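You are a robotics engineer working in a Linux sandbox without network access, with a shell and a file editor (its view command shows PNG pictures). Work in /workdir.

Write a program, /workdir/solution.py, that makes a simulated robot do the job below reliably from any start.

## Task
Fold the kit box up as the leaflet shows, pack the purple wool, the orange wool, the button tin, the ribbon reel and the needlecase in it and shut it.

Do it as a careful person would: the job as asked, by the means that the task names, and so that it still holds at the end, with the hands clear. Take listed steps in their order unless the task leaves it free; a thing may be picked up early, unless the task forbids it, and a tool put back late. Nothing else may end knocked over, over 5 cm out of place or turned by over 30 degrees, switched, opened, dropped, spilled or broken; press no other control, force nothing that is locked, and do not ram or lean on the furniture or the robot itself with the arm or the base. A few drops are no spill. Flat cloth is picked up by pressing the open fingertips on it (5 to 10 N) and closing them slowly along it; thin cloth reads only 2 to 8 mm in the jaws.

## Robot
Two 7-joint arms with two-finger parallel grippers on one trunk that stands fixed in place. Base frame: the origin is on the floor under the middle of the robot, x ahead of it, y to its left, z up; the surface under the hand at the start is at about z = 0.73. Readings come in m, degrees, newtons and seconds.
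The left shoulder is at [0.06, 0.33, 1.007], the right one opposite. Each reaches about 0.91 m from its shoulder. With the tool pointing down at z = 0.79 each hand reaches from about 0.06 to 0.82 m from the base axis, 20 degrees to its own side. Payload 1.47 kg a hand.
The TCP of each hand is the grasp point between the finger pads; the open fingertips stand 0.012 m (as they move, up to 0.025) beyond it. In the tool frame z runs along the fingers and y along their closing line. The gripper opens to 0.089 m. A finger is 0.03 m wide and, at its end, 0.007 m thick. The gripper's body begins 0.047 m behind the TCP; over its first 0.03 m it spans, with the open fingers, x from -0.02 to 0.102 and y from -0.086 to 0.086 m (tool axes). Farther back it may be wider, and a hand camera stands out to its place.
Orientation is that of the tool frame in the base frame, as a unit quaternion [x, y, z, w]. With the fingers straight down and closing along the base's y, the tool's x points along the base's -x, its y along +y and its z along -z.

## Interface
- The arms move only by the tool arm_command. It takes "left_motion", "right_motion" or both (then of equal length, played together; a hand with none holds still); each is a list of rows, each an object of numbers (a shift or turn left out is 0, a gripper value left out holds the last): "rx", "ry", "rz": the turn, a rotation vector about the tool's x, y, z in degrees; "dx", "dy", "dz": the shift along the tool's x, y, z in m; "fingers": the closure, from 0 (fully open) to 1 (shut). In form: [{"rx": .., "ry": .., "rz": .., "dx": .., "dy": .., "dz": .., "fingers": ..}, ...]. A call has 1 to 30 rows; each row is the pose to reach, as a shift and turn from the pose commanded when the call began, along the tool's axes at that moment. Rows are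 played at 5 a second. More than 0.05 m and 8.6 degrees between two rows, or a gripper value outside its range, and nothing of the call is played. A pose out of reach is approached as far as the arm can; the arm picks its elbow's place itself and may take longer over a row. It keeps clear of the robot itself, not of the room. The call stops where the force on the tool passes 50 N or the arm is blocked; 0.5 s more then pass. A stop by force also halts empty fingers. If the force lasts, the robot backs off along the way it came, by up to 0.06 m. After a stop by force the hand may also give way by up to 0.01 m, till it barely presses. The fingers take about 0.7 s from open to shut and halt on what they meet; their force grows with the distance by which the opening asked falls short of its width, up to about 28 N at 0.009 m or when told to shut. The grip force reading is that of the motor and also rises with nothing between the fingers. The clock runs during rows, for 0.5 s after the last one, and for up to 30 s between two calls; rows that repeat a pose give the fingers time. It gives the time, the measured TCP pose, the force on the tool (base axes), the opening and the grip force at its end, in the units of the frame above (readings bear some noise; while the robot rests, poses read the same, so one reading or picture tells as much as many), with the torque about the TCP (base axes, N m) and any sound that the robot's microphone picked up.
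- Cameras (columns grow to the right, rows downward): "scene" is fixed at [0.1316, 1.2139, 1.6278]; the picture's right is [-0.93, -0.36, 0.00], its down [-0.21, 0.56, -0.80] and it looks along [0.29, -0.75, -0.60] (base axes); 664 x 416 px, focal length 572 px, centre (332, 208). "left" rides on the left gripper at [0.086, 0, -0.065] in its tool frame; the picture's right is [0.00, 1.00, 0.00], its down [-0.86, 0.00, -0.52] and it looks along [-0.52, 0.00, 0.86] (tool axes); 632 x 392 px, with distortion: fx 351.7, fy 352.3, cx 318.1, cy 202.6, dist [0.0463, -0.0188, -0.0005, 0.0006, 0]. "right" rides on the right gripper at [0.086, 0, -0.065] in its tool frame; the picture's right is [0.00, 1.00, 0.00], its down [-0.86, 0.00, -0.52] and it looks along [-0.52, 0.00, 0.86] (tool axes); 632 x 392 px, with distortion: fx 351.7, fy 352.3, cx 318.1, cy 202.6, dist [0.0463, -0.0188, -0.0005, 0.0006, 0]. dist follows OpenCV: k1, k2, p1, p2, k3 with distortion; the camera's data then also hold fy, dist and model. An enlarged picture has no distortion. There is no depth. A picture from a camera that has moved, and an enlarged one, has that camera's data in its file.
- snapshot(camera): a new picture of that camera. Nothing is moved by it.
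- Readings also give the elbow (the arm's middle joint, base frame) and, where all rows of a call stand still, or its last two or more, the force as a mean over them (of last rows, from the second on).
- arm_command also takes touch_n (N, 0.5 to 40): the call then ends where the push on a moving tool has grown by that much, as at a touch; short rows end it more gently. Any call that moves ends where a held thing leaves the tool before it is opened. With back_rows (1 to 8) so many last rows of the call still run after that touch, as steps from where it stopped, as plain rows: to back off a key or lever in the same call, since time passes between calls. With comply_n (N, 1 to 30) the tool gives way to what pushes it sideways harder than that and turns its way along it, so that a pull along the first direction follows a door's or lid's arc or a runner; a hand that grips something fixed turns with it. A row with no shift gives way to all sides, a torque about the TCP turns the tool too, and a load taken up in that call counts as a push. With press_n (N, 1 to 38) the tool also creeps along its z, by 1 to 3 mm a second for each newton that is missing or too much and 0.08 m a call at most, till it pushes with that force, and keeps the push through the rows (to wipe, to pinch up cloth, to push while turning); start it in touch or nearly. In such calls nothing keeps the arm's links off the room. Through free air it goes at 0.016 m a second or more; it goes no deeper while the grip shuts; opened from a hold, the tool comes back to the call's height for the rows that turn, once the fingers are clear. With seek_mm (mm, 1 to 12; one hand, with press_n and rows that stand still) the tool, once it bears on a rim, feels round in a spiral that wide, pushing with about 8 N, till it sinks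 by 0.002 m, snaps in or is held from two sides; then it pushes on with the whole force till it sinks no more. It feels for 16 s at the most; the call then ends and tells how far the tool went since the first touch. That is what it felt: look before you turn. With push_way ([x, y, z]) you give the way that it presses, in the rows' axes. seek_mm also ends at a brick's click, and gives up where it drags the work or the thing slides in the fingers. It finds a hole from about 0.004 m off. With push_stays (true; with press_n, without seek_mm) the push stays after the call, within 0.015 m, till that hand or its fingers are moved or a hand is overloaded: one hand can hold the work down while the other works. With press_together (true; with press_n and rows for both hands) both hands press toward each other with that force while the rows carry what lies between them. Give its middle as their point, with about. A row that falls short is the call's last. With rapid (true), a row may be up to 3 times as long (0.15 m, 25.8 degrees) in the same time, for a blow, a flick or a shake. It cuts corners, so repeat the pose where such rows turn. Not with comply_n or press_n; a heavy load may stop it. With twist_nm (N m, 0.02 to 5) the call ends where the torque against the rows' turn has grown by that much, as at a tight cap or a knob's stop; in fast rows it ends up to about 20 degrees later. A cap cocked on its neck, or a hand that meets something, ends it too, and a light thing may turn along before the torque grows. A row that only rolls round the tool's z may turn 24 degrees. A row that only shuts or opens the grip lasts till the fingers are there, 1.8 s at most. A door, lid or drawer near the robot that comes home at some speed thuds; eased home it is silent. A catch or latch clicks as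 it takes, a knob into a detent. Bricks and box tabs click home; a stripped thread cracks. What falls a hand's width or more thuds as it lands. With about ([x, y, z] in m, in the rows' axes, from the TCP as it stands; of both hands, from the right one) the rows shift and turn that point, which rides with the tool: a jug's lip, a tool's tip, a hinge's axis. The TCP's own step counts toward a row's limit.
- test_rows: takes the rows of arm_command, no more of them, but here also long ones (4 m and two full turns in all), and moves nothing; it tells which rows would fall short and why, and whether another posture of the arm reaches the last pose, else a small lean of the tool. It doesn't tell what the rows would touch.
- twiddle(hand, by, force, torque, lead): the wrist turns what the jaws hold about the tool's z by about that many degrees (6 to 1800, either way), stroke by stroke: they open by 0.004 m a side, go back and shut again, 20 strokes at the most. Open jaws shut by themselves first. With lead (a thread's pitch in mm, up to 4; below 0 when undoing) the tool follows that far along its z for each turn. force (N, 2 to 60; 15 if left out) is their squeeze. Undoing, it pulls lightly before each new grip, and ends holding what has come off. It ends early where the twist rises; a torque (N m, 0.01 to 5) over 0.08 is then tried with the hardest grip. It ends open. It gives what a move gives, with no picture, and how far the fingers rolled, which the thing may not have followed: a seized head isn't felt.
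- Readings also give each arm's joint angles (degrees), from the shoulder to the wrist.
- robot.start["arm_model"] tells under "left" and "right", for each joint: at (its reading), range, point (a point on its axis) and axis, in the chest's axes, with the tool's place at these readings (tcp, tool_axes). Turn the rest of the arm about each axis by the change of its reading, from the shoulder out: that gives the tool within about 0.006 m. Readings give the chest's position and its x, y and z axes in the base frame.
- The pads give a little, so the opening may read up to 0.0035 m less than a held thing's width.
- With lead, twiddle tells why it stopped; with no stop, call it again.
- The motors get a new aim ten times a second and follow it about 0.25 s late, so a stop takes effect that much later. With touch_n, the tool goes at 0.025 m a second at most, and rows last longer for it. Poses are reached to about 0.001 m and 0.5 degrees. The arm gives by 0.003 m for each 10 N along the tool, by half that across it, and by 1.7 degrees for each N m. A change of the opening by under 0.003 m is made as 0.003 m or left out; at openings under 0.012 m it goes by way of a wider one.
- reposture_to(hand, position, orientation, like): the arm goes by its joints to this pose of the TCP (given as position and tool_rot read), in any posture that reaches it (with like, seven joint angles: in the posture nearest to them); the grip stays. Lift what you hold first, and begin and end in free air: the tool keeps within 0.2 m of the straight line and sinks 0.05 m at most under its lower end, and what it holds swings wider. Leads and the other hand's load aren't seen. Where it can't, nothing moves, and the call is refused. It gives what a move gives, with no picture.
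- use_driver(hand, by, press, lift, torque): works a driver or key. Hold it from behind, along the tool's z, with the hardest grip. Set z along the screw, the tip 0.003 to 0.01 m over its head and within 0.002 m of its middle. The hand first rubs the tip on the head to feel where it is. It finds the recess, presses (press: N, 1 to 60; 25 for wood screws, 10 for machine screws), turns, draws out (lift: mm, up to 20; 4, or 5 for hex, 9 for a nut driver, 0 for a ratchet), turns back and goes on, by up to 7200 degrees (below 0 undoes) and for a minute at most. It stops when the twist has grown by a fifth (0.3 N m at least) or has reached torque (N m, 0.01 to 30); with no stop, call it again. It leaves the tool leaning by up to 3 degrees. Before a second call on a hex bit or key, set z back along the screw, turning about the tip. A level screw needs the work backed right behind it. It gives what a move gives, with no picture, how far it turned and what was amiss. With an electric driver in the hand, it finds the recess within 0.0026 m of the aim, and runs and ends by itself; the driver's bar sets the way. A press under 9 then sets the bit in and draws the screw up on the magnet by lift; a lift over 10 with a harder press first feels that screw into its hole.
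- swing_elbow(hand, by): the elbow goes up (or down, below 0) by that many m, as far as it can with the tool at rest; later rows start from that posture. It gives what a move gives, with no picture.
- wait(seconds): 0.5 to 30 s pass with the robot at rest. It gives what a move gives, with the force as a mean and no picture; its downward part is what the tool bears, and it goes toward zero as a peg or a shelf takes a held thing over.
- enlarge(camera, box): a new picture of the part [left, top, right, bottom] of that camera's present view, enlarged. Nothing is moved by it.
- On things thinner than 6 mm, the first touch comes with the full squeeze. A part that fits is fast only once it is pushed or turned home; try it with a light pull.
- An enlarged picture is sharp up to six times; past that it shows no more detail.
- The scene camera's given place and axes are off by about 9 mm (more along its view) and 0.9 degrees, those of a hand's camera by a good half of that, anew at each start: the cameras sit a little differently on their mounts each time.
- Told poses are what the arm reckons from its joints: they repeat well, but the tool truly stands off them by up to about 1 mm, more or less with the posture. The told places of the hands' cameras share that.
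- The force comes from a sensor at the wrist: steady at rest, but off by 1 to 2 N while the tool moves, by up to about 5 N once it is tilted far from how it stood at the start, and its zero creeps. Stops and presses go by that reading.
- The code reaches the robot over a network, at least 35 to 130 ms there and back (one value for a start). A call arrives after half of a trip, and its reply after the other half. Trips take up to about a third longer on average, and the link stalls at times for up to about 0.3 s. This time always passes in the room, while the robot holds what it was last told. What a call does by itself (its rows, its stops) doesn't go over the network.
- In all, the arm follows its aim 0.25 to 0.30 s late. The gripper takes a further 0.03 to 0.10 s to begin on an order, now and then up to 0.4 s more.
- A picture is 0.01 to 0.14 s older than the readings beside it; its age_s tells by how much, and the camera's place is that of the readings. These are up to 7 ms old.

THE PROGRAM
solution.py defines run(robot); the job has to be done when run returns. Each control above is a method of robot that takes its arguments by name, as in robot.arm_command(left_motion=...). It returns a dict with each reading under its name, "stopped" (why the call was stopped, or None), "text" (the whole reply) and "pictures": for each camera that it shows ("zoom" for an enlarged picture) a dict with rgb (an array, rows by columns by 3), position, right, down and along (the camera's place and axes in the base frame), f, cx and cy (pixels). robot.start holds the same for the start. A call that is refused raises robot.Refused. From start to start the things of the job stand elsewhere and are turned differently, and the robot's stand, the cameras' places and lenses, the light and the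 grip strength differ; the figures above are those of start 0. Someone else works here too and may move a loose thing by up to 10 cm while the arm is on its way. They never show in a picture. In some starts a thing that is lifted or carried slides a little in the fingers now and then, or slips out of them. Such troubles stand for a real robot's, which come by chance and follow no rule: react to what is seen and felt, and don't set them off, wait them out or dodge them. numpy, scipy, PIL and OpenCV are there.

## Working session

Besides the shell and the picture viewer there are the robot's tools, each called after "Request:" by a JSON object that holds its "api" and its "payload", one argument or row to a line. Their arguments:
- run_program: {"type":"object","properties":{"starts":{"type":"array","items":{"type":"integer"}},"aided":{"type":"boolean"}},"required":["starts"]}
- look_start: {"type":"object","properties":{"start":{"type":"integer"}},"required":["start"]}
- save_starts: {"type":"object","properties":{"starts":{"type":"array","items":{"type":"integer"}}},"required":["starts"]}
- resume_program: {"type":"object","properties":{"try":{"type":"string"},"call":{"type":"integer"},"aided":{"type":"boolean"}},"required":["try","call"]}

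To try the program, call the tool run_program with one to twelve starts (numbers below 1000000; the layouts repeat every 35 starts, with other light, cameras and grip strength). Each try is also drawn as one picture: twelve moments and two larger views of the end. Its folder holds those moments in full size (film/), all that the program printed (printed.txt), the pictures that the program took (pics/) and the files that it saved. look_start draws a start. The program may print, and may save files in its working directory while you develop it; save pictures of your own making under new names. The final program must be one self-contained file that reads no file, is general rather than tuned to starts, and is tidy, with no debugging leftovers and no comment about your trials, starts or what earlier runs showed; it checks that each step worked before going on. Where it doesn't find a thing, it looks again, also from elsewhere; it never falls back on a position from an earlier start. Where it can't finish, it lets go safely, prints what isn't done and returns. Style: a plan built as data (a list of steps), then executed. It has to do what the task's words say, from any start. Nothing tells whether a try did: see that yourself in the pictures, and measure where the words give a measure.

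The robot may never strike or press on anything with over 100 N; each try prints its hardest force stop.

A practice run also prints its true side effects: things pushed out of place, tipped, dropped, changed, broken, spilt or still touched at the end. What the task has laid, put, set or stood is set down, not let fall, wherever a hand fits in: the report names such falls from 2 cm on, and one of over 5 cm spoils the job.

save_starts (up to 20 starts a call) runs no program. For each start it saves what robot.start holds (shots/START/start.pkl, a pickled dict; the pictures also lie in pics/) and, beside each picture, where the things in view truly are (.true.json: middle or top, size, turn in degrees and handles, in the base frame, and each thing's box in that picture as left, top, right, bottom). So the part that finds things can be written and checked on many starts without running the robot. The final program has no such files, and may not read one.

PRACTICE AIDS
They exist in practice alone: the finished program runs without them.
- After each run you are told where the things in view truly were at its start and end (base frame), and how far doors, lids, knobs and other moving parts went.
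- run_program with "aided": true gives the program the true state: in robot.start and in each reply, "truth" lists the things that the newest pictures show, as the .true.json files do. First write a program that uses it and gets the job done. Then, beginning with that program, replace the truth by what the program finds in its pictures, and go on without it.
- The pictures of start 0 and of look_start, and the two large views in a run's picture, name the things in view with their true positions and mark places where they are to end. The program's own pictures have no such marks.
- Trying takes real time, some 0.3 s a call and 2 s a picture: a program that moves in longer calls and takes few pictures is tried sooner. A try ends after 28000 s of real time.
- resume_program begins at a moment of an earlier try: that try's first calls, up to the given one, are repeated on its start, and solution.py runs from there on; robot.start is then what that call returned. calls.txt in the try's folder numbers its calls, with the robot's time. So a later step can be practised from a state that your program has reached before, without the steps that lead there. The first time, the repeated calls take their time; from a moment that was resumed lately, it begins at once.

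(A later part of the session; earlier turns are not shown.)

```bash
cd /workdir && cat lib0.py && cat lib1.py
```

```text
import numpy as np, cv2, json, time
from scipy.spatial.transform import Rotation as Rot, Slerp
np.set_printoptions(precision=4,suppress=True,linewidth=200)
def rz(a): return Rot.from_euler('z',a,degrees=True)
def rx(a): return Rot.from_euler('x',a,degrees=True)
def ry(a): return Rot.from_euler('y',a,degrees=True)
DOWN=Rot.from_quat([0,1,0,0])
A=lambda *a: np.array(a,float)
WIDE=0.0889
def tipz(w):
    y=w/2+0.026003-0.035
    return 0.012+np.sqrt(0.055**2-y*y)-0.042039
HANDS=('left','right')
class Rig:
    def __init__(s,robot):
        s.robot=robot; s.r=robot.start; s.cmd={}; s.w={}
        s.truth={}
        s.note(robot.start)
        for h in HANDS:
            s.sync(h); s.w[h]=s.r[h+'_opening']
    def note(s,r):
        if 'left_position' in r: s.r=r
        s.cur={}
        for t in r.get('truth',[]): s.truth[t['name']]=t; s.cur[t['name']]=t
        return r
    def pose(s,h): return np.array(s.r[h+'_position']),Rot.from_quat(s.r[h+'_tool_rot'])
    def sync(s,h): s.cmd[h]=s.pose(h)
    def force(s,h): return np.array(s.r.get(h+'_mean force',s.r[h+'_contact_force']))
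    def rows(s,paths,**kw):
        n=max(len(p) for p in paths.values())
        paths={h:list(p)+[p[-1]]*(n-len(p)) for h,p in paths.items()}
        for i in range(0,n,30):
            args={}
            for h,p in paths.items():
                p0,R0=s.cmd[h]; rows=[]
                for q,R,w in p[i:i+30]:
                    d=R0.inv().apply(q-p0); a=(R0.inv()*R).as_rotvec(degrees=True)
                    rows.append(dict(dx=float(d[0]),dy=float(d[1]),dz=float(d[2]),rx=float(a[0]),ry=float(a[1]),rz=float(a[2]),fingers=float(np.clip(1-(w+0.0004)/WIDE,0,1)) if w>0 else 1.0))
                args[h+'_motion']=rows
            r=s.note(s.robot.arm_command(**args,**kw))
            for h,p in paths.items():
                q,R,w=p[i:i+30][-1]; s.cmd[h]=(q,R); s.w[h]=w
            if r['stopped'] and 'left the tool' in r['stopped']:
                print('STOP',r['stopped'][:50]); k=i+int(r['stopped'].split('row ')[1].split()[0])-1
                for h in paths: s.sync(h)
                return s.rows({h:p[max(k,i+1):] or p[-1:] for h,p in paths.items()},**kw)
            if r['stopped']:
                if 'force' in r['stopped'] and 'touch_n' not in kw: print(r['stopped']); raise RuntimeError('force')
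                if 'touch_n' not in kw: print('STOP',r['stopped'])
                for h in paths: s.sync(h)
                return r
            for h in paths:
                e=np.linalg.norm(s.pose(h)[0]-s.cmd[h][0])
                if e>0.04 or "out of reach" in r["text"] or "short" in r["text"]: print('SHORT',h,round(e,4),[l for l in r['text'].split('\n') if 'short' in l or 'reach' in l]); raise RuntimeError('short')
        return r
    def go(s,left=None,right=None,step=0.03,turn=8,hold=0,**kw):
        """each: list of waypoints (p,R,w); the hands pass their waypoints together"""
        W={h:(p if isinstance(p,list) else [p]) for h,p in (('left',left),('right',right)) if p is not None}
        m=max(len(p) for p in W.values())
        W={h:[s.cmd[h]+(s.w[h],)]+p+[p[-1]]*(m-len(p)) for h,p in W.items()}
        out={h:[] for h in W}
        for k in range(m):
            n=1
            for h,p in W.items():
                (a,Ra,wa),(b,Rb,wb)=p[k],p[k+1]
                n=max(n,int(np.ceil(np.linalg.norm(b-a)/step-1e-6)),int(np.ceil((Ra.inv()*Rb).magnitude()*57.296/turn-1e-6)),int(np.ceil(abs(wb-wa)/0.03)))
            for h,p in W.items():
                (a,Ra,wa),(b,Rb,wb)=p[k],p[k+1]
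                v=(Ra.inv()*Rb).as_rotvec()
                for i in range(1,n+1):
                    t=i/n; out[h].append((a+(b-a)*t,Ra*Rot.from_rotvec(v*t),wa+(wb-wa)*t))
        for h in out: out[h]+=[out[h][-1]]*hold
        return s.rows(out,**kw)
    def jump(s,h,pose,like=None):
        sg=1 if h=='right' else -1
        if like is None: like=[sg*np.degrees(np.arctan2(pose[0][1]+sg*0.33,pose[0][0]-0.06)),20,0,85,0,60,0]
        kw={} if like is None else {'like':[float(x) for x in like]}
        r=s.note(s.robot.reposture_to(hand=h,position=[float(x) for x in pose[0]],orientation=[float(x) for x in pose[1].as_quat()],**kw))
        s.sync(h)
        return r
    def snap(s,cam='scene',box=None):
        r=s.note(s.robot.snapshot(camera=cam) if box is None else s.robot.enlarge(camera=cam,box=[int(b) for b in box]))
        return r['pictures'][cam if box is None else 'zoom']
    def zoom(s,P,size=0.35):
        c=s.robot.start['pictures'].get('scene') if 'scene' in s.robot.start['pictures'] else None
        if c is None:
            if not hasattr(s,'sc'): s.sc=s.snap('scene')
            c=s.sc
        d=P-c['position']; z=d@c['along']; x=c['cx']+c['f']*(d@c['right'])/z; y=c['cy']+c['f']*(d@c['down'])/z
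        w=c['f']*size/z/2; h=w*0.625
        x=np.clip(x,w,664-w); y=np.clip(y,h,416-h)
        return s.snap('scene',[x-w,y-h,x+w,y+h])
    def angles(s):
        short=lambda n: ''.join(w[0] for w in n.split()[2:]).upper()
        b=s.cur.get('kit box')
        return ' '.join(f"{short(n)}={t['now']:.0f}" for n,t in sorted(s.cur.items()) if 'now' in t)+(f" box={b['centre']} {b['yaw']} tilt {b['tilt']}" if b else '')
    def say(s,tag,B=None):
        f=lambda h: np.round(B.R.inv().apply(s.force(h)) if B else s.force(h),1)
        a=s.angles().split(' box='); new=[x for x in a[0].split() if x.replace('-0','0') not in getattr(s,'old',[])]; s.old=[x.replace('-0','0') for x in a[0].split()]
        b=a[1] if len(a)>1 and a[1]!=getattr(s,'oldb','') else ''; s.oldb=a[1] if len(a)>1 else ''
        ff=lambda h:','.join(f'{x:.1f}' for x in f(h)) if np.linalg.norm(f(h))>0.45 else '-'
        print(f"[{s.r['time_s']:.0f}] {tag}: L {ff('left')} R {ff('right')} {' '.join(new)} {b}")
        builtins.print(tag,*[np.round(s.r[h+'_joint angles']).astype(int) for h in HANDS],file=_jlog,flush=True)
class Frame:
    def __init__(s,c,yaw): s.c=A(c[0],c[1],0.730); s.yaw=yaw; s.R=rz(yaw)
    def p(s,u,v,z): return s.c+s.R.apply(A(u,v,z)/1000)
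    def inv(s,P): return s.R.inv().apply(P-s.c)*1000
    def at(s,uvz,R,w=0.0,local=(0,0,0)):
        """pose that puts the point `local` (mm, from the middle between the fingertips) at uvz; R in the box frame"""
        Rw=s.R*R
        return (s.p(*uvz)-Rw.apply(A(*local)/1000+A(0,0,tipz(w/1000))),Rw,w/1000)
def trueframe(g):
    b=g.truth['kit box']; return Frame(b['centre'],b['yaw'])
import builtins
_log=open('log.txt','w'); _jlog=open('joints.txt','w')
def print(*a): builtins.print(*a,file=_log,flush=True)
def tool(yaw,lu=0,lv=0):
    """tool pointing down, its top leaning by lu degrees toward +u and lv toward +v"""
    return Rot.from_rotvec([-lv,lu,0],degrees=True)*rz(yaw)*DOWN
def low(R,w=0):
    d=R.inv().apply([0,0,-1.]); sg=lambda x: 0 if abs(x)<1e-6 else np.sign(x)
    return (15*sg(d[0]),(w/2+6)*sg(d[1]),0)
def tip(g,B,h,local=(0,0,0)):
    p,Rm=g.pose(h); return B.inv(p+Rm.apply(A(*local)/1000+A(0,0,tipz(g.w[h]))))
def hold(g,B,h,uv,R,n=25,z=3):
    lo=low(R)
    g.go(**{h:[B.at((*uv,70),R,0,lo),B.at((*uv,z+7),R,0,lo)]})
    g.go(**{h:B.at((*uv,z),R,0,lo)},step=0.002)
    lo=g.go(**{h:g.cmd[h]+(0,)},hold=8,press_n=n,push_stays=True,comply_n=1,push_way=[float(x) for x in g.cmd[h][1].inv().apply([0,0,-1.])]); g.sync(h)
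def rise(g,h,dz=0.07):
    p,R=g.cmd[h]; g.go(**{h:(p+A(0,0,dz),R,g.w[h])},hold=1); print('rise err',(g.pose(h)[0]-g.cmd[h][0])*1000); g.sync(h)
def feel(g,B,h,uv,R,w,local):
    g.go(**{h:B.at((*uv,6),R,w,local)})
    g.go(**{h:B.at((*uv,-5),R,w,local)},touch_n=2,step=0.003)
    return tip(g,B,h,local)[2]
def shift(g,h,B,C,R,uv=(0,30)):
    g.go(**{h:[B.at((*uv,60),R,85),B.at((*uv,9),R,85)]})
    g.go(**{h:B.at((*uv,-1),R,85)},step=0.002); g.say('press')
    n=int(max(np.linalg.norm(C.c-B.c)/0.012,abs(C.yaw-B.yaw)/4))+1
    g.go(**{h:[Frame(B.c+(C.c-B.c)*t,B.yaw+(C.yaw-B.yaw)*t).at((*uv,-1),R,85) for t in np.linspace(0,1,n+1)[1:]]},hold=1); g.say('moved')
    rise(g,h); g.say('up')
def T(cam,lu=0,lv=0): return tool(cam+180,lu,lv)
def pad(B,uvz,R,w,n):
    """pose that puts the inner tip edge of the finger on side n at uvz"""
    sg=np.sign(R.apply([0,1,0])[:2]@n)
    return B.at(uvz,R,w,(0,sg*w/2,0))
class Crease:
    def __init__(s,B,H,n,L,cam): s.B=B; s.H=A(*H); s.n=A(*n); s.L=L; s.cam=cam
    def at(s,r,z,w=80,lean=0,side=1):
        return pad(s.B,(*(s.H+s.n*r),z),T(s.cam,*(s.n*lean)),w,s.n*side)
def lift(g,h,C,comp=7,amax=70):
    B=C.B; L=C.L
    g.go(**{h:[C.at(L+7,70,80,3),C.at(L+7,7,80,3)]})
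    goal=C.at(L+7,-5,80,3)
    g.go(**{h:goal},touch_n=2,step=0.003)
    z=-5+(g.pose(h)[0][2]-goal[0][2])*1000; print('table',round(z,1)); z-=1.5
    g.go(**{h:C.at(L-comp,z,80,3)},hold=1,step=0.004); g.say('edge',B)
    r=L-comp
    g.go(**{h:[C.at((r-t)*np.cos(t),z+(r-t)*np.sin(t),80,3) for t in np.radians(list(range(2,20,2))+list(range(20,amax+1,5)))]},hold=1); g.say('lifted',B)
    t=np.radians(amax)
    g.go(**{h:[C.at(r*np.cos(t)+12,z+r*np.sin(t)+3,80,3),C.at(L+5,z+r*np.sin(t),80,3)]},step=0.01)
def over(g,h,C,amax=178,stops=(),dwell=5):
    B=C.B; L=C.L; rho=0.75*L
    def arc(a):
        t=np.radians(a); return C.at(rho*np.cos(t)+1.5*np.sin(t),1.5+rho*np.sin(t)-1.5*np.cos(t))
    g.go(**{h:[C.at(L+3,4)]}); g.say('under',B)
    g.go(**{h:[C.at(0.9*L,4),C.at(0.6*L,0.5*L),arc(90)]},step=0.006,hold=1); g.say('90',B)
    a0=90
    for a in list(stops)+[amax]:
        g.go(**{h:[arc(x) for x in np.linspace(a0,a,int((a-a0)/9)+2)[1:]]},hold=1); g.say(f'arc {a}',B); a0=a
    g.note(g.robot.wait(seconds=dwell)); g.say('dwelt',B)
    g.go(**{h:[arc(x) for x in np.linspace(amax,80,8)[1:]]+[C.at(15,40),C.at(15,75)]}); g.say('released',B)
def ear(g,h,B,s,e,deep=31,dwell=0):
    """s: side, e: end"""
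    def at(u,dv,z=14,lu=0):
        R=T(0,s*lu,30*e); sg=np.sign(R.apply([0,1,0])[1]*-e)
        return B.at((s*u,e*(73.3+dv),z),R,0,(0,sg*7,0))
    g.go(**{h:[at(140,45,85,8),at(140,45,14,8)]}); g.say('ear start',B)
    g.go(**{h:[at(100,45,14,8),at(77,34,14,8)]},step=0.012); g.say('ear a',B)
    g.go(**{h:[at(58,15,14,2),at(53,-3,14,-3),at(53,-deep,14,-8)]},step=0.012,hold=1+dwell); g.say('ear c',B)
    g.go(**{h:[at(53,-3,14,-3),at(53,27),at(53,27,85)]},step=0.015); g.say('ear off',B)
def s_sides(g):
    B=trueframe(g)
    g.go(left=B.at((100,30,100),T(90),80),right=B.at((0,-50,70),T(-90,0,-25),0))
    hold(g,B,'right',(0,-50),T(-90,0,-25),35); g.say('hold',B)
    for s in (1,-1):
        C=Crease(trueframe(g),(96.5*s,0),(s,0),48.5,90)
        lift(g,'left',C,6); over(g,'left',C,175)
def s_ears(g):
    B=trueframe(g)
    g.go(left=B.at((0,50,90),T(90,0,25),0))
    hold(g,B,'left',(0,50),T(90,0,25),30); g.say('hold',B)
    rise(g,'right',0.09)
    B=trueframe(g)
    g.jump('right',B.at((120,-130,110),T(0,8,-30),0))
    ear(g,'right',B,1,-1)
    ear(g,'right',B,-1,-1)
def run(robot):
    g=Rig(robot); mock=type(robot).__name__=='Mock'
    try:
        for i,f in enumerate(STAGES):
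            if mock or i>=FROM: print('==',f.__name__); f(g)
    except Exception:
        import traceback; print(traceback.format_exc()[-600:])
        if mock: raise
        g.snap('left'); g.snap('right'); g.snap('scene')
def precrease(g,h,B):
    C=Crease(B,(0,-76.5),(0,-1),102,0)
    def top(phi,rho=38):
        t=np.radians(phi); return (-2-rho*np.sin(t)+2*np.cos(t),52+rho*np.cos(t)+2*np.sin(t))
    g.jump(h,C.at(107,90,60,30)); g.go(**{h:[C.at(107,15,60,30)]}); g.say('under',B)
    g.go(**{h:[C.at(88,22,60,30),C.at(72,50,55,30),C.at(50,70,50,25),C.at(25,84,45,15),C.at(*top(0),40)]},step=0.01,hold=1); g.say('90',B)
    for seg in ((15,30,45),(60,75)):
        g.go(**{h:[C.at(*top(p),40) for p in seg]},hold=1); g.say(f'pre {seg[-1]}',B)
    g.snap(h)
    g.go(**{h:[C.at(*top(p),40) for p in (60,45,30,15)]+[C.at(20,90,40),C.at(70,80,40)]},step=0.012); g.say('pre off',B)
def roll(g,h,B):
    C=Crease(B,(0,-76.5),(0,-1),102,0)
    def top(phi,rho=38):
        t=np.radians(phi); return (-4-rho*np.sin(t)+3*np.cos(t),52+rho*np.cos(t)+3*np.sin(t))
    def at(phi,lean,w=None,rho=38,back=1.5):
        r,z=top(phi,rho)
        if w is None: w=(back-r)/np.cos(np.radians(lean))
        return C.at(r,z,w,lean,-1)
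    g.go(**{h:[C.at(80,80,50,45,-1),C.at(80,62,50,45,-1)]}); g.say('roll start',B)
    g.go(**{h:[C.at(50,76,50,45,-1),C.at(20,86,50,45,-1),at(20,45,50),at(45,45,55),at(70,42,58)]},step=0.012,hold=1); g.say('roll 70',B)
    for phi,lean in ((90,33),(110,24),(130,16),(150,8),(165,3)):
        g.go(**{h:[at(phi,lean,rho=36)]},step=0.006,turn=4,hold=1); g.say(f'roll {phi} {g.r[h+"_opening"]*1000:.1f}/{g.w[h]*1000:.1f} {g.r[h+"_finger_force"]}',B)
        if phi in(110,165): g.snap(h)
    r=g.go(**{h:[B.at((0,-73.2,14),T(0),0)]},step=0.003,hold=5); g.say(f'squeeze {g.r[h+"_opening"]*1000:.1f} {g.r[h+"_finger_force"]}',B); print([l for l in r['text'].split('\n') if 'sound' in l or 'click' in l])
    g.go(**{h:[B.at((0,-73.2,14),T(0),40),B.at((0,-73.2,110),T(0),40)]},hold=1); g.say('roll off',B)
    g.snap(h); g.zoom(B.p(0,-50,30),0.35)
HOME=Frame((0.40,0.08),8)
def s_drag(g):
    B=trueframe(g); C=HOME
    R={'left':T(90,0,20),'right':T(-90,0,-20)}; v={'left':100,'right':-100}
    at=lambda F,h,z: F.at((0,v[h],z),R[h],0,low(R[h]))
    for h in HANDS: g.jump(h,at(B,h,100))
    g.go(**{h:at(B,h,10) for h in HANDS})
    g.go(**{h:at(B,h,-2) for h in HANDS},step=0.003); g.say('press',B)
    n=int(max(np.linalg.norm(C.c-B.c)/0.005,abs(C.yaw-B.yaw)/1.5))+1
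    Fs=[Frame(B.c+(C.c-B.c)*t,B.yaw+(C.yaw-B.yaw)*t) for t in np.linspace(0,1,n+1)[1:]]
    g.go(**{h:[at(F,h,-2) for F in Fs] for h in HANDS},hold=1); g.say('dragged',C)
    g.go(**{h:[at(C,h,6),at(C,h,60)] for h in HANDS},step=0.02); g.say('up',C)
```

```bash
cd /workdir && cat lib2.py && cat e1.py && cat e3.py && cat mock.py && cat mk.sh last.sh
```

```text
def way(g,h,B,d):
    return [float(x) for x in g.cmd[h][1].inv().apply(B.R.apply(A(*d)/np.linalg.norm(d)))]
def lift(g,h,C,comp=6,amax=65,first=11):
    B=C.B; L=C.L
    g.go(**{h:[C.at(L+7,70,80,3),C.at(L+7,7,80,3)]})
    goal=C.at(L+7,-5,80,3)
    g.go(**{h:goal},touch_n=2,step=0.003)
    z=-5+(g.pose(h)[0][2]-goal[0][2])*1000; print('table',round(z,1)); z-=2.0
    r=L-comp
    g.go(**{h:[C.at(L+5,z,80,3),C.at(r,z,80,3)]},step=0.004,hold=1); g.say('edge',B)
    arc=lambda a: C.at(r*np.cos(a),z+r*np.sin(a),80,3)
    g.go(**{h:[arc(a) for a in np.linspace(0,(first+2)/r,7)[1:]]}); g.say('lift1',B)
    g.go(**{h:[C.at(L+4,first,80,3),C.at(L+5,z+1,80,3),C.at(L+2,z,80,3)]},step=0.004); g.say('down',B)
    g.go(**{h:[C.at(r,z,80,3)]},step=0.004,hold=1); g.say('edge2',B)
    g.go(**{h:[arc(a) for a in np.radians(list(range(2,20,2))+list(range(20,amax+1,5)))]}); g.say('lifted',B)
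def over(g,h,C,amax=160,force=26,dwell=25):
    B=C.B; L=C.L; rho=0.75*L
    def arc(a):
        t=np.radians(a); return C.at(rho*np.cos(t)+1.5*np.sin(t),1.5+rho*np.sin(t)-1.5*np.cos(t))
    g.go(**{h:[arc(x) for x in np.linspace(90,amax,7)]},step=0.007); g.say('arc',B)
    g.go(**{h:arc(amax)},hold=dwell,press_n=force,push_way=way(g,h,B,(*(-0.3*C.n),-1))); g.say('pressed',B)
    g.go(**{h:[arc(x) for x in np.linspace(amax,80,6)[1:]]+[C.at(20,45),C.at(20,85)]},hold=1); g.say('released',B)
    g.sync(h)
def ear(g,h,B,s,e,dwell=15):
    def at(u,dv,z=14,lu=0):
        R=T(0,s*lu,30*e); sg=np.sign(R.apply([0,1,0])[1]*-e)
        return B.at((s*u,e*(73.3+dv),z),R,0,(0,sg*7,0))
    g.go(**{h:[at(165,26,85,8),at(165,26,14,8)]}); g.say('ear start',B)
    g.go(**{h:[at(135,38,14,8),at(100,42,14,8),at(77,34,14,8)]},step=0.014); g.say('ear a',B)
    g.go(**{h:[at(58,15,14,2),at(53,-3,14,-3),at(53,-28,14,-8),at(62,-37,14,-8)]},step=0.012,hold=1+dwell); g.say('ear c',B)
    g.go(**{h:[at(50,-25,14,-8),at(50,-3,14,-3),at(50,22),at(50,22,85)]},step=0.02); g.say('ear off',B)
def precrease(g,h,B):
    C=Crease(B,(0,-76.5),(0,-1),102,0)
    def top(phi,rho=38):
        t=np.radians(phi); return (-2-rho*np.sin(t)+2*np.cos(t),52+rho*np.cos(t)+2*np.sin(t))
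    g.go(**{h:[C.at(22,88,50,8),C.at(*top(0),35,12)]},step=0.008,hold=1); g.say('90',B)
    for seg in ((15,30,45),(60,75)):
        g.go(**{h:[C.at(*top(p),30,12) for p in seg]},hold=1); g.say(f'pre {seg[-1]}',B)
    g.snap(h)
    g.go(**{h:[C.at(*top(p),30,12) for p in (60,45,30,15)]+[C.at(20,92,30,12),C.at(60,105,30,20)]},step=0.012); g.say('pre off',B)
def snd(r): return [l for l in r['text'].split('\n') if 'heard' in l]
def lift(g,h,C,comp=6,amax=65,w=80):
    B=C.B; L=C.L
    g.go(**{h:[C.at(L+7,70,w,3),C.at(L+7,7,w,3)]})
    goal=C.at(L+7,-5,w,3)
    g.go(**{h:goal},touch_n=2,step=0.003)
    z=-5+(g.pose(h)[0][2]-goal[0][2])*1000; print('table',round(z,1)); z-=2.0
    r=L-comp
    g.go(**{h:[C.at(L+5,z,w,3),C.at(r,z,w,3)]},step=0.004,hold=1); g.say('edge',B)
    arc=lambda a: C.at(r*np.cos(a),z+r*np.sin(a),w,3)
    g.go(**{h:[arc(a) for a in np.radians(list(range(2,20,2))+list(range(20,amax+1,5)))]}); g.say('lifted',B)
def over2(g,h,C,amax=160,dwell=0,w=80,lean=0):
    B=C.B; L=C.L; rho=0.75*L
    def arc(a):
        t=np.radians(a); return C.at(rho*np.cos(t)+1.5*np.sin(t),1.5+rho*np.sin(t)-1.5*np.cos(t),w,lean)
    g.go(**{h:[arc(x) for x in np.linspace(90,amax,9)]},step=0.007,hold=1+dwell); g.say('arc',B)
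    g.go(**{h:[arc(x) for x in np.linspace(amax,80,6)[1:]]+[C.at(20,45,w,lean),C.at(20,85,w,lean)]},hold=1); g.say('released',B)
def s_backears(g):
    B=trueframe(g)
    g.go(right=[B.at((0,-73,75),T(0),30),B.at((0,-73,22),T(0),30)]); g.go(right=B.at((0,-73,22),T(0),0),hold=2); g.say('grip',B)
    rise(g,'left',0.11)
    C=Frame((0.49,0.08),-5)
    g.go(right=[Frame(B.c+(C.c-B.c)*t,B.yaw+(C.yaw-B.yaw)*t).at((0,-73,22),T(0),0) for t in np.linspace(0,1,12)[1:]],hold=1); g.say('moved',C)
    B=C
    if type(g.robot).__name__=='Mock': g.robot.truth[0].update(centre=[0.49,0.08,0.731],yaw=-5)
    g.jump('left',B.at((150,110,110),T(0,8,30),0))
    ear(g,'left',B,1,1); ear(g,'left',B,-1,1)
def s_wings(g):
    B=trueframe(g)
    g.go(right=[B.at((0,-73,22),T(0),30),B.at((0,-73,110),T(0),30)])
    g.jump('left',B.at((100,260,110),T(90),80))
    g.jump('right',B.at((0,100,130),T(-90,0,-25),0))
    hold(g,B,'right',(0,160),T(-90,0,-25),35); g.say('hold',B)
    for s in (1,-1):
        C=Crease(B,(92*s,222),(s,0),41,90)
        lift(g,'left',C,6); over2(g,'left',C,165)
def s_flap(g):
    B=trueframe(g)
    C=Crease(B,(0,268.7),(0,1),40.3,0)
    g.jump('left',C.at(47,90,30,3))
    lift(g,'left',C,6,w=30); over2(g,'left',C,185,25,w=20,lean=15)
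    g.zoom(B.p(0,150,30),0.45)
def lift(g,h,C,force=10,amax=65,w=80,z0=None):
    B=C.B; L=C.L; r=L-force/2
    for k in range(3):
        g.go(**{h:[C.at(L+7,max(70,L*np.sin(np.radians(amax))),w,3),C.at(L+7,7,w,3)]})
        goal=C.at(L+7,-5,w,3)
        g.go(**{h:goal},touch_n=2,step=0.003)
        z=-5+(g.pose(h)[0][2]-goal[0][2])*1000; print('table',round(z,1)); z-=2.0
        g.go(**{h:[C.at(L+5,z,w,3),C.at(L,z,w,3)]},step=0.004)
        g.go(**{h:C.at(L,z,w,3)},hold=6,press_n=force,push_way=way(g,h,B,(*-C.n,0))); g.say('edge',B)
        arc=lambda a: C.at(r*np.cos(a),z+r*np.sin(a),w,3)
        g.cmd[h]=arc(0)[:2]
        g.go(**{h:[arc(a) for a in np.radians([1.5,3.5,6,9,12,16]+list(range(20,amax+1,5)))]}); g.say('lifted',B)
        if np.linalg.norm(g.force(h))>3 or type(g.robot).__name__=='Mock': return
        g.sync(h)
def edge(B,uvz,R,d):
    t=R.inv().apply(A(*d)); sg=lambda x: 0 if abs(x)<1e-3 else np.sign(x)
    return B.at(uvz,R,0,(15*sg(t[0]),7*sg(t[1]),0))
def lidpt(a1,a2,s=120):
    t1=np.radians(a1); t=np.radians(a1+a2)
    return (0,76.5+49.1*np.cos(t1)+s*np.cos(t)+1.5*np.sin(t),1.5+49.1*np.sin(t1)+s*np.sin(t)-1.5*np.cos(t))
def s_back(g):
    B=trueframe(g)
    rise(g,'right',0.13)
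    g.jump('right',B.at((0,-73,110),T(0),30))
    g.go(right=[B.at((0,-73,22),T(0),30)]); g.go(right=B.at((0,-73,22),T(0),0),hold=2); g.say('grip',B)
    C=Crease(B,(0,76.5),(0,1),193.7,0)
    g.jump('left',C.at(200,120,30,3))
    lift(g,'left',C,8,50,30)
    g.go(left=[C.at(140,152,30,10),C.at(200,130,30,25),C.at(230,80,0,50)],step=0.02,hold=1); g.sync('left'); g.say('lid rest',B)
    P=lambda p,l=50: edge(B,p,T(0,0,l),(0,-1,0))
    g.go(left=[P((0,290,55)),P((0,240,70))]+[P(lidpt(a,0)) for a in range(40,91,10)]+[P(lidpt(90,4))],step=0.02,hold=1); g.say('back up',B)
    g.go(left=[P(lidpt(a,0)) for a in range(80,29,-10)],hold=1); g.say('back rest',B)
def s_close(g):
    B=trueframe(g)
    R=T(-90,0,-8); g.go(right=edge(B,(0,-72,90),R,(0,1,0)))
    g.go(right=[edge(B,(0,-72,58),R,(0,1,0))]);  g.go(right=[edge(B,(0,-72,52),R,(0,1,0))],step=0.003)
    g.go(right=g.cmd['right']+(0,),hold=8,press_n=20,push_stays=True,comply_n=1,push_way=way(g,'right',B,(0,0,-1))); g.sync('right'); g.say('top hold',B)
    def P(a1,a2,l=50):
        t=np.radians(a1+a2); return edge(B,lidpt(a1,a2,105),T(0,0,l),(0,-np.sin(t),np.cos(t)))
    g.go(left=[P(a,0) for a in range(30,91,10)]+[P(90,a) for a in (10,20,30)],step=0.02,hold=1); g.say('lid 30',B)
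    for a,l in ((45,42),(55,36),(65,30),(72,26),(78,24),(84,22),(90,22),(92,22)):
        g.go(left=P(90,a,l),step=0.008,hold=1); g.say(f'lid {a}',B)
        if a in(65,78): g.snap('left')
    g.go(left=P(90,92,22),hold=15); g.say('dwelt',B)
    for a in (86,78,60):
        g.go(left=P(90,a,22),step=0.008,hold=1); g.say(f'off {a}',B)
    rise(g,'right',0.08); g.note(g.robot.wait(seconds=3)); g.say('end',B); g.zoom(B.p(0,0,30),0.4)
def s_back(g,s=WS if 'WS' in globals() else 1):
    B=trueframe(g)
    rise(g,'right',0.13)
    R=T(-90,0,-30)
    g.go(right=B.at((-35*s,-15,130),R,0))
    hold(g,B,'right',(-35*s,-15),R,25); g.say('hold',B)
    def W(a,w,back=0):
        t=np.radians(a); r=125; d=20
        R=T(-90,0,50-a); p=A(92*s,76.5+r*np.cos(t)-d*np.sin(t),1.5+r*np.sin(t)+d*np.cos(t))
        return B.at(p-R.apply([0,0,back]),R,w)
    g.jump('left',W(0,36,90))
    g.go(left=W(0,36)); g.go(left=W(0,0),hold=1); g.say(f'grip {g.r["left_opening"]}',B)
    g.go(left=[W(a,0) for a in range(6,91,6)]+[W(92,0)],hold=5); g.say('back up',B)
    g.go(left=[W(a,0) for a in range(86,49,-6)],hold=1); g.say('back down',B)
    g.go(left=[W(50,30),W(50,30),W(50,30,90)],hold=1); g.say('back rest',B)
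    g.go(left=[B.at((92*s,300,260),T(-90,0,10),30)]); g.say('away',B)
s_close0=s_close
def unhold(g,h,dz=0.08):
    g.sync(h); g.go(**{h:g.cmd[h]+(0,)},hold=5,press_n=1,comply_n=1,push_way=[float(x) for x in g.cmd[h][1].inv().apply([0,0,-1.])]); g.say('eased'); g.sync(h); rise(g,h,dz)
RP=T(-90,0,55)
def pushpose(B,a1,a2,s=110):
    t=np.radians(a1+a2); n=A(0,np.sin(t),-np.cos(t))
    return B.at(A(*lidpt(a1,a2,s))+n*15*abs(RP.apply([1,0,0])@n),RP,0)
def s_close(g):
    B=trueframe(g)
    g.jump('left',B.at((0,300,60),RP,0))
    unhold(g,'right',0.11); g.say('free',B); B=trueframe(g)
    R=T(-90,0,-8); g.go(right=edge(B,(0,-72,90),R,(0,1,0)))
    g.go(right=[edge(B,(0,-72,58),R,(0,1,0))]);  g.go(right=[edge(B,(0,-72,52),R,(0,1,0))],step=0.003)
    g.go(right=g.cmd['right']+(0,),hold=8,press_n=20,push_stays=True,comply_n=1,push_way=way(g,'right',B,(0,0,-1))); g.sync('right'); g.say('top hold',B)
    P=lambda a1,a2: pushpose(B,a1,a2)
    g.go(left=[B.at((0,295,19),RP,0),B.at((0,240,19),RP,0)]+[P(a,0) for a in range(20,91,10)],step=0.02,hold=1); g.say('lid 0',B)
    for a in (15,30,45,55,65,72,78,84,90,92):
        g.go(left=P(90,a),step=0.008,hold=1); g.say(f'lid {a}',B)
        if a in(65,78): g.snap('left')
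    g.go(left=P(90,92),hold=15); g.say('dwelt',B)
    for a in (86,78,60):
        g.go(left=P(90,a),step=0.008,hold=1); g.say(f'off {a}',B)
    unhold(g,'right',0.08); g.note(g.robot.wait(seconds=3)); g.say('end',B); g.zoom(B.p(0,0,30),0.4)
def s_wings2(g):
    B=trueframe(g)
    for s in (1,-1):
        C=Crease(B,(92*s,222),(s,0),41,90)
        lift(g,'left',C); over2(g,'left',C,184); g.sync('left')
def s_flap(g):
    B=trueframe(g)
    C=Crease(B,(0,268.7),(0,1),40.3,0)
    g.jump('left',C.at(47,90,30,3))
    lift(g,'left',C,w=30); over2(g,'left',C,118,0,w=30,lean=15); g.sync('left')
def s_back(g,s=1):
    B=trueframe(g)
    unhold(g,'right',0.13); B=trueframe(g)
    R=T(-90,0,-30)
    g.go(right=B.at((-35*s,-15,130),R,0))
    hold(g,B,'right',(-35*s,-15),R,25); g.say('hold',B); B=trueframe(g)
    def W(a,w,back=0):
        t=np.radians(a); r=125; d=20
        R=T(-90,0,50-a); p=A(92*s,76.5+r*np.cos(t)-d*np.sin(t),1.5+r*np.sin(t)+d*np.cos(t))
        return B.at(p-R.apply([0,0,back]),R,w)
    g.jump('left',W(0,36,90))
    g.go(left=W(0,36)); g.go(left=W(0,0),hold=1); g.say(f'grip {g.r["left_opening"]}',B)
    g.go(left=[W(a,0) for a in range(6,91,6)]+[W(94,0)],hold=14); g.say('back up',B)
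    g.go(left=[W(a,0) for a in range(86,49,-6)],hold=1); g.say('back down',B)
    g.go(left=[W(50,30),W(50,30),W(50,30,90)],hold=1); g.say('back rest',B)
    g.go(left=[B.at((92*s,320,260),T(-90,0,10),30)]); g.say('away',B)
def tipA(B,p,lean,w,n):
    """the fingertip on the front side rests on a face with the outward normal n at p"""
    R=T(0,0,lean); y=R.apply([0,1,0]); sg=-np.sign(y[1])
    out=7 if sg*y@n<0 else (0 if w>0 else -7)
    return B.at(p,R,w,(0,sg*(w/2+out),0))
def s_close(g):
    B=trueframe(g)
    g.jump('left',B.at((0,320,70),T(0,0,50),0))
    unhold(g,'right',0.11); g.say('free',B); B=trueframe(g)
    R=T(-90,0,-20); top=lambda z: B.at((0,-77.5,z),R,0,(-9,0,0))
    g.go(right=[top(100),top(58)]);  g.go(right=[top(52)],step=0.003)
    g.go(right=g.cmd['right']+(0,),hold=8,press_n=18,push_stays=True,comply_n=1,push_way=way(g,'right',B,(0,0,-1))); g.sync('right'); g.say('top hold',B)
    B=trueframe(g)
    def P(a1,a2,s,lean,w=0):
        t=np.radians(a1+a2); return tipA(B,lidpt(a1,a2,s),lean,w,A(0,np.sin(t),-np.cos(t)))
    g.go(left=[B.at((0,300,45),T(0,0,50),0)]+[P(a,0,120,50) for a in range(20,91,10)]+[P(90,10,100,50),P(90,22,85,48),P(90,35,80,45),P(90,48,80,36)],step=0.02,hold=1); g.say('lid 48',B)
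    g.go(left=[P(90,48,80,32,30),P(90,52,80,30,60),P(90,58,80,27,86)],hold=1); g.say('lid open',B)
    def S(beta,w=80):
        b=np.radians(beta); lam=b+np.arcsin((11.7*np.cos(b)-2*np.sin(b))/w)
        R=T(0,0,np.degrees(lam)); sg=np.sign(R.apply([0,1,0])[1])
        return B.at((0,78.5,40.4),R,w,(0,sg*w/2,0))
    g.go(left=[S(30,86),S(30)],step=0.006,turn=3,hold=1); g.say('lid straddle',B)
    unhold(g,'right',0.003)
    def F(beta,phi,rho=26,over=0,lean=8):
        b=np.radians(beta); d=np.radians(phi-beta)
        p=(0,76.5-143.1*np.cos(b)-rho*np.cos(d)-1.5*np.sin(d)+over,50.6+143.1*np.sin(b)-rho*np.sin(d)+1.5*np.cos(d))
        return edge(B,p,T(-90,0,-lean),(0,1,0))
    g.go(right=[edge(B,(0,-112,62),T(-90,0,-20),(0,1,0)),edge(B,(0,-112,125),T(-90,0,-12),(0,1,0)),F(30,35)],hold=1); g.say('flap start',B)
    g.go(left=S(24),right=F(24,45),step=0.006,hold=1); g.say('lid 24',B); g.snap('right')
    for phi,ov,lean in ((60,0,8),(75,1,6),(90,3,4),(105,5,2),(114,7,1)):
        g.go(right=F(24,phi,26,ov,lean),step=0.004,hold=1); g.say(f'flap {phi}',B)
    g.snap('right')
    for beta in (20,16,12):
        g.go(left=S(beta),right=F(beta,90+beta,26,7,1),step=0.004,hold=1); g.say(f'in {beta}',B)
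    g.go(right=[edge(B,(0,-80,60),T(-90,0,-1),(0,1,0)),edge(B,(0,-110,90),T(-90,0,-10),(0,1,0))],step=0.008,hold=1); g.say('right off',B)
    for beta in (6,0,-4):
        g.go(left=S(beta),step=0.004,turn=2,hold=1); g.say(f'in {beta}',B)
    g.go(left=S(-4),hold=15); g.say('dwelt',B)
    g.go(left=[S(4,80),S(10,88)],step=0.004,turn=2,hold=1); g.say('ease',B)
    rise(g,'left',0.08); g.say('off',B); g.note(g.robot.wait(seconds=10)); g.say('end',B); g.zoom(B.p(0,0,30),0.4)
def s_back2(g,s=1):
    B=trueframe(g)
    def W(a,w,back=0):
        t=np.radians(a); r=125; d=20
        R=T(-90,0,50-a); p=A(92*s,76.5+r*np.cos(t)-d*np.sin(t),1.5+r*np.sin(t)+d*np.cos(t))
        return B.at(p-R.apply([0,0,back]),R,w)
    g.say('begin',B)
    rise(g,'left',0.06); g.say('risen',B)
    g.jump('left',W(0,36,150)); g.say('jumped',B)
    g.go(left=W(0,36,50)); g.say('near',B)
    g.go(left=W(0,36)); g.say('at',B); g.go(left=W(0,0),hold=1); g.say(f'grip {g.r["left_opening"]}',B)
    g.go(left=[W(a,0) for a in range(6,91,6)]+[W(94,0)],hold=14); g.say('back up',B)
    g.go(left=[W(a,0) for a in range(86,49,-6)],hold=1); g.say('back down',B)
    g.go(left=[W(50,30),W(50,30),W(50,30,90)],hold=1); g.say('back rest',B)
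    g.go(left=[B.at((92*s,320,260),T(-90,0,10),30)]); g.say('away',B)
def s_hold(g):
    B=trueframe(g)
    g.jump('left',B.at((100,30,100),T(90),80)); g.jump('right',B.at((0,-50,70),T(-90,0,-25),0))
    hold(g,B,'right',(0,-50),T(-90,0,-25),35); g.say('hold',B)
def s_sides(g):
    for s in (1,-1):
        C=Crease(trueframe(g),(96.5*s,0),(s,0),48.5,90)
        lift(g,'left',C,6); over(g,'left',C)
def s_front(g):
    B=trueframe(g); C=Crease(B,(0,-76.5),(0,-1),102,0)
    lift(g,'right',C,4.5,65,16); g.snap('right')
def s_roll(g):
    B=trueframe(g)
    precrease(g,'right',B); roll(g,'right',B)
STAGES=[s_hold,s_sides,s_ears,s_front,s_roll]; FROM=4
SH={'left':A(0.06,0.33,1.007),'right':A(0.06,-0.33,1.007)}
NAMES=('purple wool','orange wool','button tin','ribbon reel','needlecase')
def TT(az,lean):
    a=np.radians(az); return T(az,-lean*np.cos(a),-lean*np.sin(a))
def view(P,R,d,aim=25):
    a=np.radians(aim); return (A(*P)-R.apply(d*A(-np.sin(a),0,np.cos(a))+A(0.086,0,-0.065)),R,0.0885)
def dump(g,tag):
    json.dump(list(g.cur.values()),open(f'truth_{tag}.json','w'))
def s_survey(g):
    g.go(**{h:(g.cmd[h][0],g.cmd[h][1],0.0885) for h in HANDS})
    g.jump('right',view((0.63,-0.08,0.73),TT(80,25),0.5)); g.say('sr')
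    g.jump('left',view((0.53,0.23,0.73),TT(0,25),0.52)); g.say('sl')
    g.snap('left'); dump(g,'a'); g.snap('right'); dump(g,'b')
    for n in NAMES:
        if n not in g.truth: continue
        P=A(*g.truth[n]['centre']); d=P-SH['right']; az=np.degrees(np.arctan2(d[1],d[0]))
        lean=np.clip((np.hypot(d[0],d[1])-0.62)*220,0,45)
        R=TT(az,lean)
        g.go(right=(P-R.apply([0,0,0.11]),R,0.0885),step=0.045,hold=1); g.snap('right'); g.say('item')
    g.go(right=view((0.5,-0.08,0.73),TT(40,25),0.3),step=0.045)
GOAL=Frame((0.47,0.19),0)
def s_drag2(g):
    for k in range(3):
        g.snap('left')
        B=trueframe(g); C=GOAL
        if np.linalg.norm(B.c-C.c)<0.012 and abs(B.yaw-C.yaw)<3: break
        s=1 if (B.yaw+C.yaw)/2>0 else -1
        uv={'left':(121*s,102),'right':(-121*s,-102)}
        def F(t):
            yaw=B.yaw+(C.yaw-B.yaw)*t; tt=min(1,t*1.5); m=B.p(0,64,0)*(1-tt)+C.p(0,64,0)*tt
            return Frame(m-rz(yaw).apply([0,0.064,0]),yaw)
        R={}
        for h in HANDS:
            d=F(0.3).p(*uv[h],0)-SH[h]; R[h]=TT(np.degrees(np.arctan2(d[1],d[0])),25 if h=='right' else 15)
        at=lambda t,h,z: (F(t).p(*uv[h],z)-R[h].apply(A(-0.015,0,tipz(0))),R[h],0)
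        g.go(**{h:[at(0,h,100),at(0,h,10)] for h in HANDS},step=0.04)
        g.go(**{h:at(0,h,-2) for h in HANDS},step=0.003); g.say('press',B)
        n=int(max(np.linalg.norm(C.c-B.c)/0.015,abs(C.yaw-B.yaw)/5))+1
        g.go(**{h:[at(t,h,-2) for t in np.linspace(0,1,n+1)[1:]] for h in HANDS},hold=1); g.say('dragged',C)
        g.go(**{h:[at(1,h,6),at(1,h,60)] for h in HANDS},step=0.02); g.say('up',C)
        if type(g.robot).__name__=='Mock': g.robot.truth[0].update(centre=list(C.c),yaw=C.yaw)
        g.go(left=view(C.p(0,64,0),TT(0,25),0.36),right=view((0.52,-0.15,0.73),TT(20,10),0.3),step=0.045,hold=1)
def s_cal(g):
    B=trueframe(g)
    for az,l,d in ((-90,20,0.3),(0,25,0.36),(90,0,0.33)):
        g.go(left=view(B.p(0,64,0),TT(az,l),d),step=0.045,hold=2); g.snap('left'); g.say('cal')
    dump(g,'c')
    g.go(left=view((0.4,0.5,0.73),TT(0,0),0.33),step=0.045)
    for az,l,d in ((0,25,0.36),(90,30,0.3)):
        g.go(right=view(B.p(0,20,0),TT(az,l),d),step=0.045,hold=2); g.snap('right'); g.say('cal')
    dump(g,'d')
STAGES=[s_survey,s_drag2,s_cal]; FROM=0
"""kinematic stand-in for the robot: reach, joint limits, clearance between the arms"""
import pickle,sys,numpy as np,runpy,os
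from scipy.spatial.transform import Rotation as Rot
from scipy.spatial import cKDTree
S=pickle.load(open('/workdir/shots/8/start.pkl','rb'))
CH=np.array([0,0,1.007])
def rod(a,t):
    K=np.array([[0,-a[2],a[1]],[a[2],0,-a[0]],[-a[1],a[0],0]]); return np.eye(3)+np.sin(t)*K+(1-np.cos(t))*K@K
class Arm:
    def __init__(s,h):
        m=S['arm_model'][h]; s.q0=np.radians(m['at']); s.lim=np.radians(m['range']); s.P=np.array(m['point'])+CH; s.A=np.array(m['axis']); s.A/=np.linalg.norm(s.A,axis=1)[:,None]
        s.t=np.array(m['tcp'])+CH; s.R=Rot.from_matrix(np.array(m['tool_axes']).T).as_matrix(); s.q=s.q0.copy()
    def fk(s,q):
        R=np.eye(3); t=np.zeros(3); P=[];A=[]
        for i in range(7):
            P.append(R@s.P[i]+t); A.append(R@s.A[i]); r=rod(s.A[i],q[i]-s.q0[i]); t=t+R@(s.P[i]-r@s.P[i]); R=R@r
        return R@s.t+t,R@s.R,np.array(P),np.array(A)
    def ik(s,p,R,q=None,n=40):
        q=(s.q if q is None else q).copy()
        for k in range(n):
            t,M,P,A=s.fk(q); e=np.r_[p-t,0.3*Rot.from_matrix(R@M.T).as_rotvec()]
            if np.linalg.norm(e)<1e-4 and k>1: break
            J=np.vstack([np.cross(A,t-P).T,0.3*A.T]); Ji=J.T@np.linalg.inv(J@J.T+2e-5*np.eye(6))
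            d=Ji@e+(np.eye(7)-Ji@J)@(np.array([0,0,-0.1*q[2],0,-0.03*q[4],0,0]))*(k<3)
            d*=min(1,0.3/np.abs(d).max()); q=np.clip(q+d,s.lim[:,0],s.lim[:,1])
        return q,np.linalg.norm(e)
def tipz(w): y=w/2+0.026003-0.035; return 0.012+np.sqrt(0.055**2-y*y)-0.042039
def box(x0,x1,y0,y1,z0,z1,d=12):
    g=lambda a,b: np.linspace(a,b,max(2,int(abs(b-a)/d)+1))
    return np.stack(np.meshgrid(g(x0,x1),g(y0,y1),g(z0,z1)),-1).reshape(-1,3)/1000
def shape(w):
    t=tipz(w)*1000; w=w*1000; out=[]
    for sg in (1,-1):
        for dz in (0,12,24,36,48): out.append(box(-15,15,sg*w/2,sg*(w/2+7+0.42*dz),t-dz,t-dz))
    k=max(52,w/2+42)
    out+=[box(-20,20,-k,k,-77,-40),box(20,102,-45,45,-95,-47),box(-38,38,-52,52,-160,-77)]
    return np.vstack(out)
class Mock:
    class Refused(Exception): pass
    def __init__(s,truth):
        s.arm={h:Arm(h) for h in('left','right')}; s.cmd={h:a.fk(a.q)[:2] for h,a in s.arm.items()}; s.w={h:0.0885 for h in s.arm}; s.t=0; s.truth=truth; s.n=0
        s.start=dict(s.reply(),pictures=S['pictures'],arm_model=S['arm_model']); s.worst={}
    def reply(s,stopped=None):
        r=dict(stopped=stopped,text='',time_s=s.t,truth=s.truth,pictures={})
        for h,a in s.arm.items():
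            p,R=s.cmd[h]; r.update({h+'_position':p.tolist(),h+'_tool_rot':Rot.from_matrix(R).as_quat().tolist(),h+'_contact_force':[0,0,0],h+'_moment':[0,0,0],h+'_opening':s.w[h],h+'_finger_force':0,h+'_joint angles':np.degrees(a.q).tolist()})
        return r
    def body(s,h):
        a=s.arm[h]; t,M,P,A=a.fk(a.q); pts=shape(s.w[h])@M.T+t; rad=np.zeros(len(pts))
        for u,v,r in ((t-0.18*M[:,2],t-0.26*M[:,2],0.045),(t-0.25*M[:,2],P[5],0.05),(P[5],P[3],0.05),(P[3],P[0],0.06)):
            l=np.linspace(u,v,10); pts=np.vstack([pts,l]); rad=np.r_[rad,[r]*10]
        return pts,rad
    def check(s,err):
        (a,ra),(b,rb)=s.body('left'),s.body('right')
        d=np.linalg.norm(a[:,None]-b[None],axis=2)-ra[:,None]-rb[None]
        w=s.worst; w['gap']=min(w.get('gap',9),d.min())
        for h,pts,rad in (('left',a,ra),('right',b,rb)):
            ar=s.arm[h]; P=ar.fk(ar.q)[2]; m=np.degrees(np.minimum(ar.q-ar.lim[:,0],ar.lim[:,1]-ar.q)); k=h[0]
            w[k+'reach']=max(w.get(k+'reach',0),np.linalg.norm(P[5]-P[0])); w[k+'err']=max(w.get(k+'err',0),err.get(h,0))
            if m.min()<w.get(k+'lim',(999,))[0]: w[k+'lim']=(m.min(),int(m.argmin())+1)
            w[k+'low']=min(w.get(k+'low',9),(pts[:,2]-rad)[len(pts)-len(shape(0)[150:])-40:].min()-0.73)
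    def report(s,tag):
        w=s.worst; s.worst={}
        if not w: return
        o=f"{tag:22s} t={s.t:4.0f} gap {w['gap']*1000:4.0f}"
        for k in 'lr': o+=f" | {k} reach {w[k+'reach']*1000:3.0f} j{w[k+'lim'][1]} {w[k+'lim'][0]:3.0f} low {w[k+'low']*1000:3.0f}"+(f" ERR {w[k+'err']*1000:.0f}" if w[k+'err']>0.001 else '')
        sys.stdout.write(o+'\n')
    def arm_command(s,left_motion=None,right_motion=None,**kw):
        M={h:m for h,m in(('left',left_motion),('right',right_motion)) if m}; c0=dict(s.cmd); n=len(list(M.values())[0]); stop=None; assert n<=30
        for i in range(n):
            err={}
            for h,m in M.items():
                r=m[i]; p0,R0=c0[h]; p=p0+R0@[r.get(k,0) for k in('dx','dy','dz')]; R=R0@Rot.from_rotvec([r.get(k,0) for k in('rx','ry','rz')],degrees=True).as_matrix()
                if 'fingers' in r: s.w[h]=max(0,0.0889*(1-r['fingers'])-0.0004)
                if 'touch_n' in kw:
                    low=(shape(s.w[h])@R.T+p)[:,2].min()
                    if low<0.730: p=p+[0,0,0.730-low]; stop='touch'
                s.cmd[h]=(p,R); a=s.arm[h]; a.q,err[h]=a.ik(p,R)
            s.t+=0.2
            if i%2 or i==n-1 or stop: s.check(err)
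            if stop: break
        s.t+=0.6; return s.reply(stop)
    def reposture_to(s,hand,position,orientation,like=None):
        a=s.arm[hand]; p=np.array(position); R=Rot.from_quat(orientation).as_matrix(); best=None
        for j7 in (-150,-50,50,150):
            q=a.q0.copy(); q[6]=np.radians(j7); q[0]=a.A[0][2]*np.arctan2(p[1]-a.P[0][1],p[0]-a.P[0][0]); q[[2,4]]=0; q,e=a.ik(p,R,q,100)
            c=e*1e3+abs(q[2])+abs(q[4])
            if best is None or c<best[2]: best=(q,e,c)
        a.q=best[0]; s.cmd[hand]=(p,R); s.t+=3; s.check({hand:best[1]}); return s.reply()
    def wait(s,seconds): s.t+=seconds; return s.reply()
    def snapshot(s,camera): return dict(s.reply(),pictures={camera:S['pictures'][camera]})
    def enlarge(s,camera,box): return dict(s.reply(),pictures={'zoom':S['pictures'][camera]})
if __name__=='__main__':
    x,y,yaw=map(float,sys.argv[1:4]); tags=sys.argv[4:]
    os.makedirs('/tmp/mock',exist_ok=True); os.chdir('/tmp/mock')
    m=Mock([dict(name='kit box',centre=[x,y,0.731],yaw=yaw,tilt=0)])
    G=runpy.run_path('/workdir/solution.py')
    def say(self,tag,B=None):
        if any(tag.startswith(t) for t in tags) or not tags: m.report(tag)
    G['Rig'].say=say
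    G['run'](m); m.report('end')
#!/bin/bash
cd /workdir; cat lib0.py "$@" > solution.py; python3 -m py_compile solution.py
#!/bin/bash
cd /workdir; d=$(ls -d runs/* | tail -1); echo $d; cut -c1-${1:-260} $d/log.txt; date +%T
```

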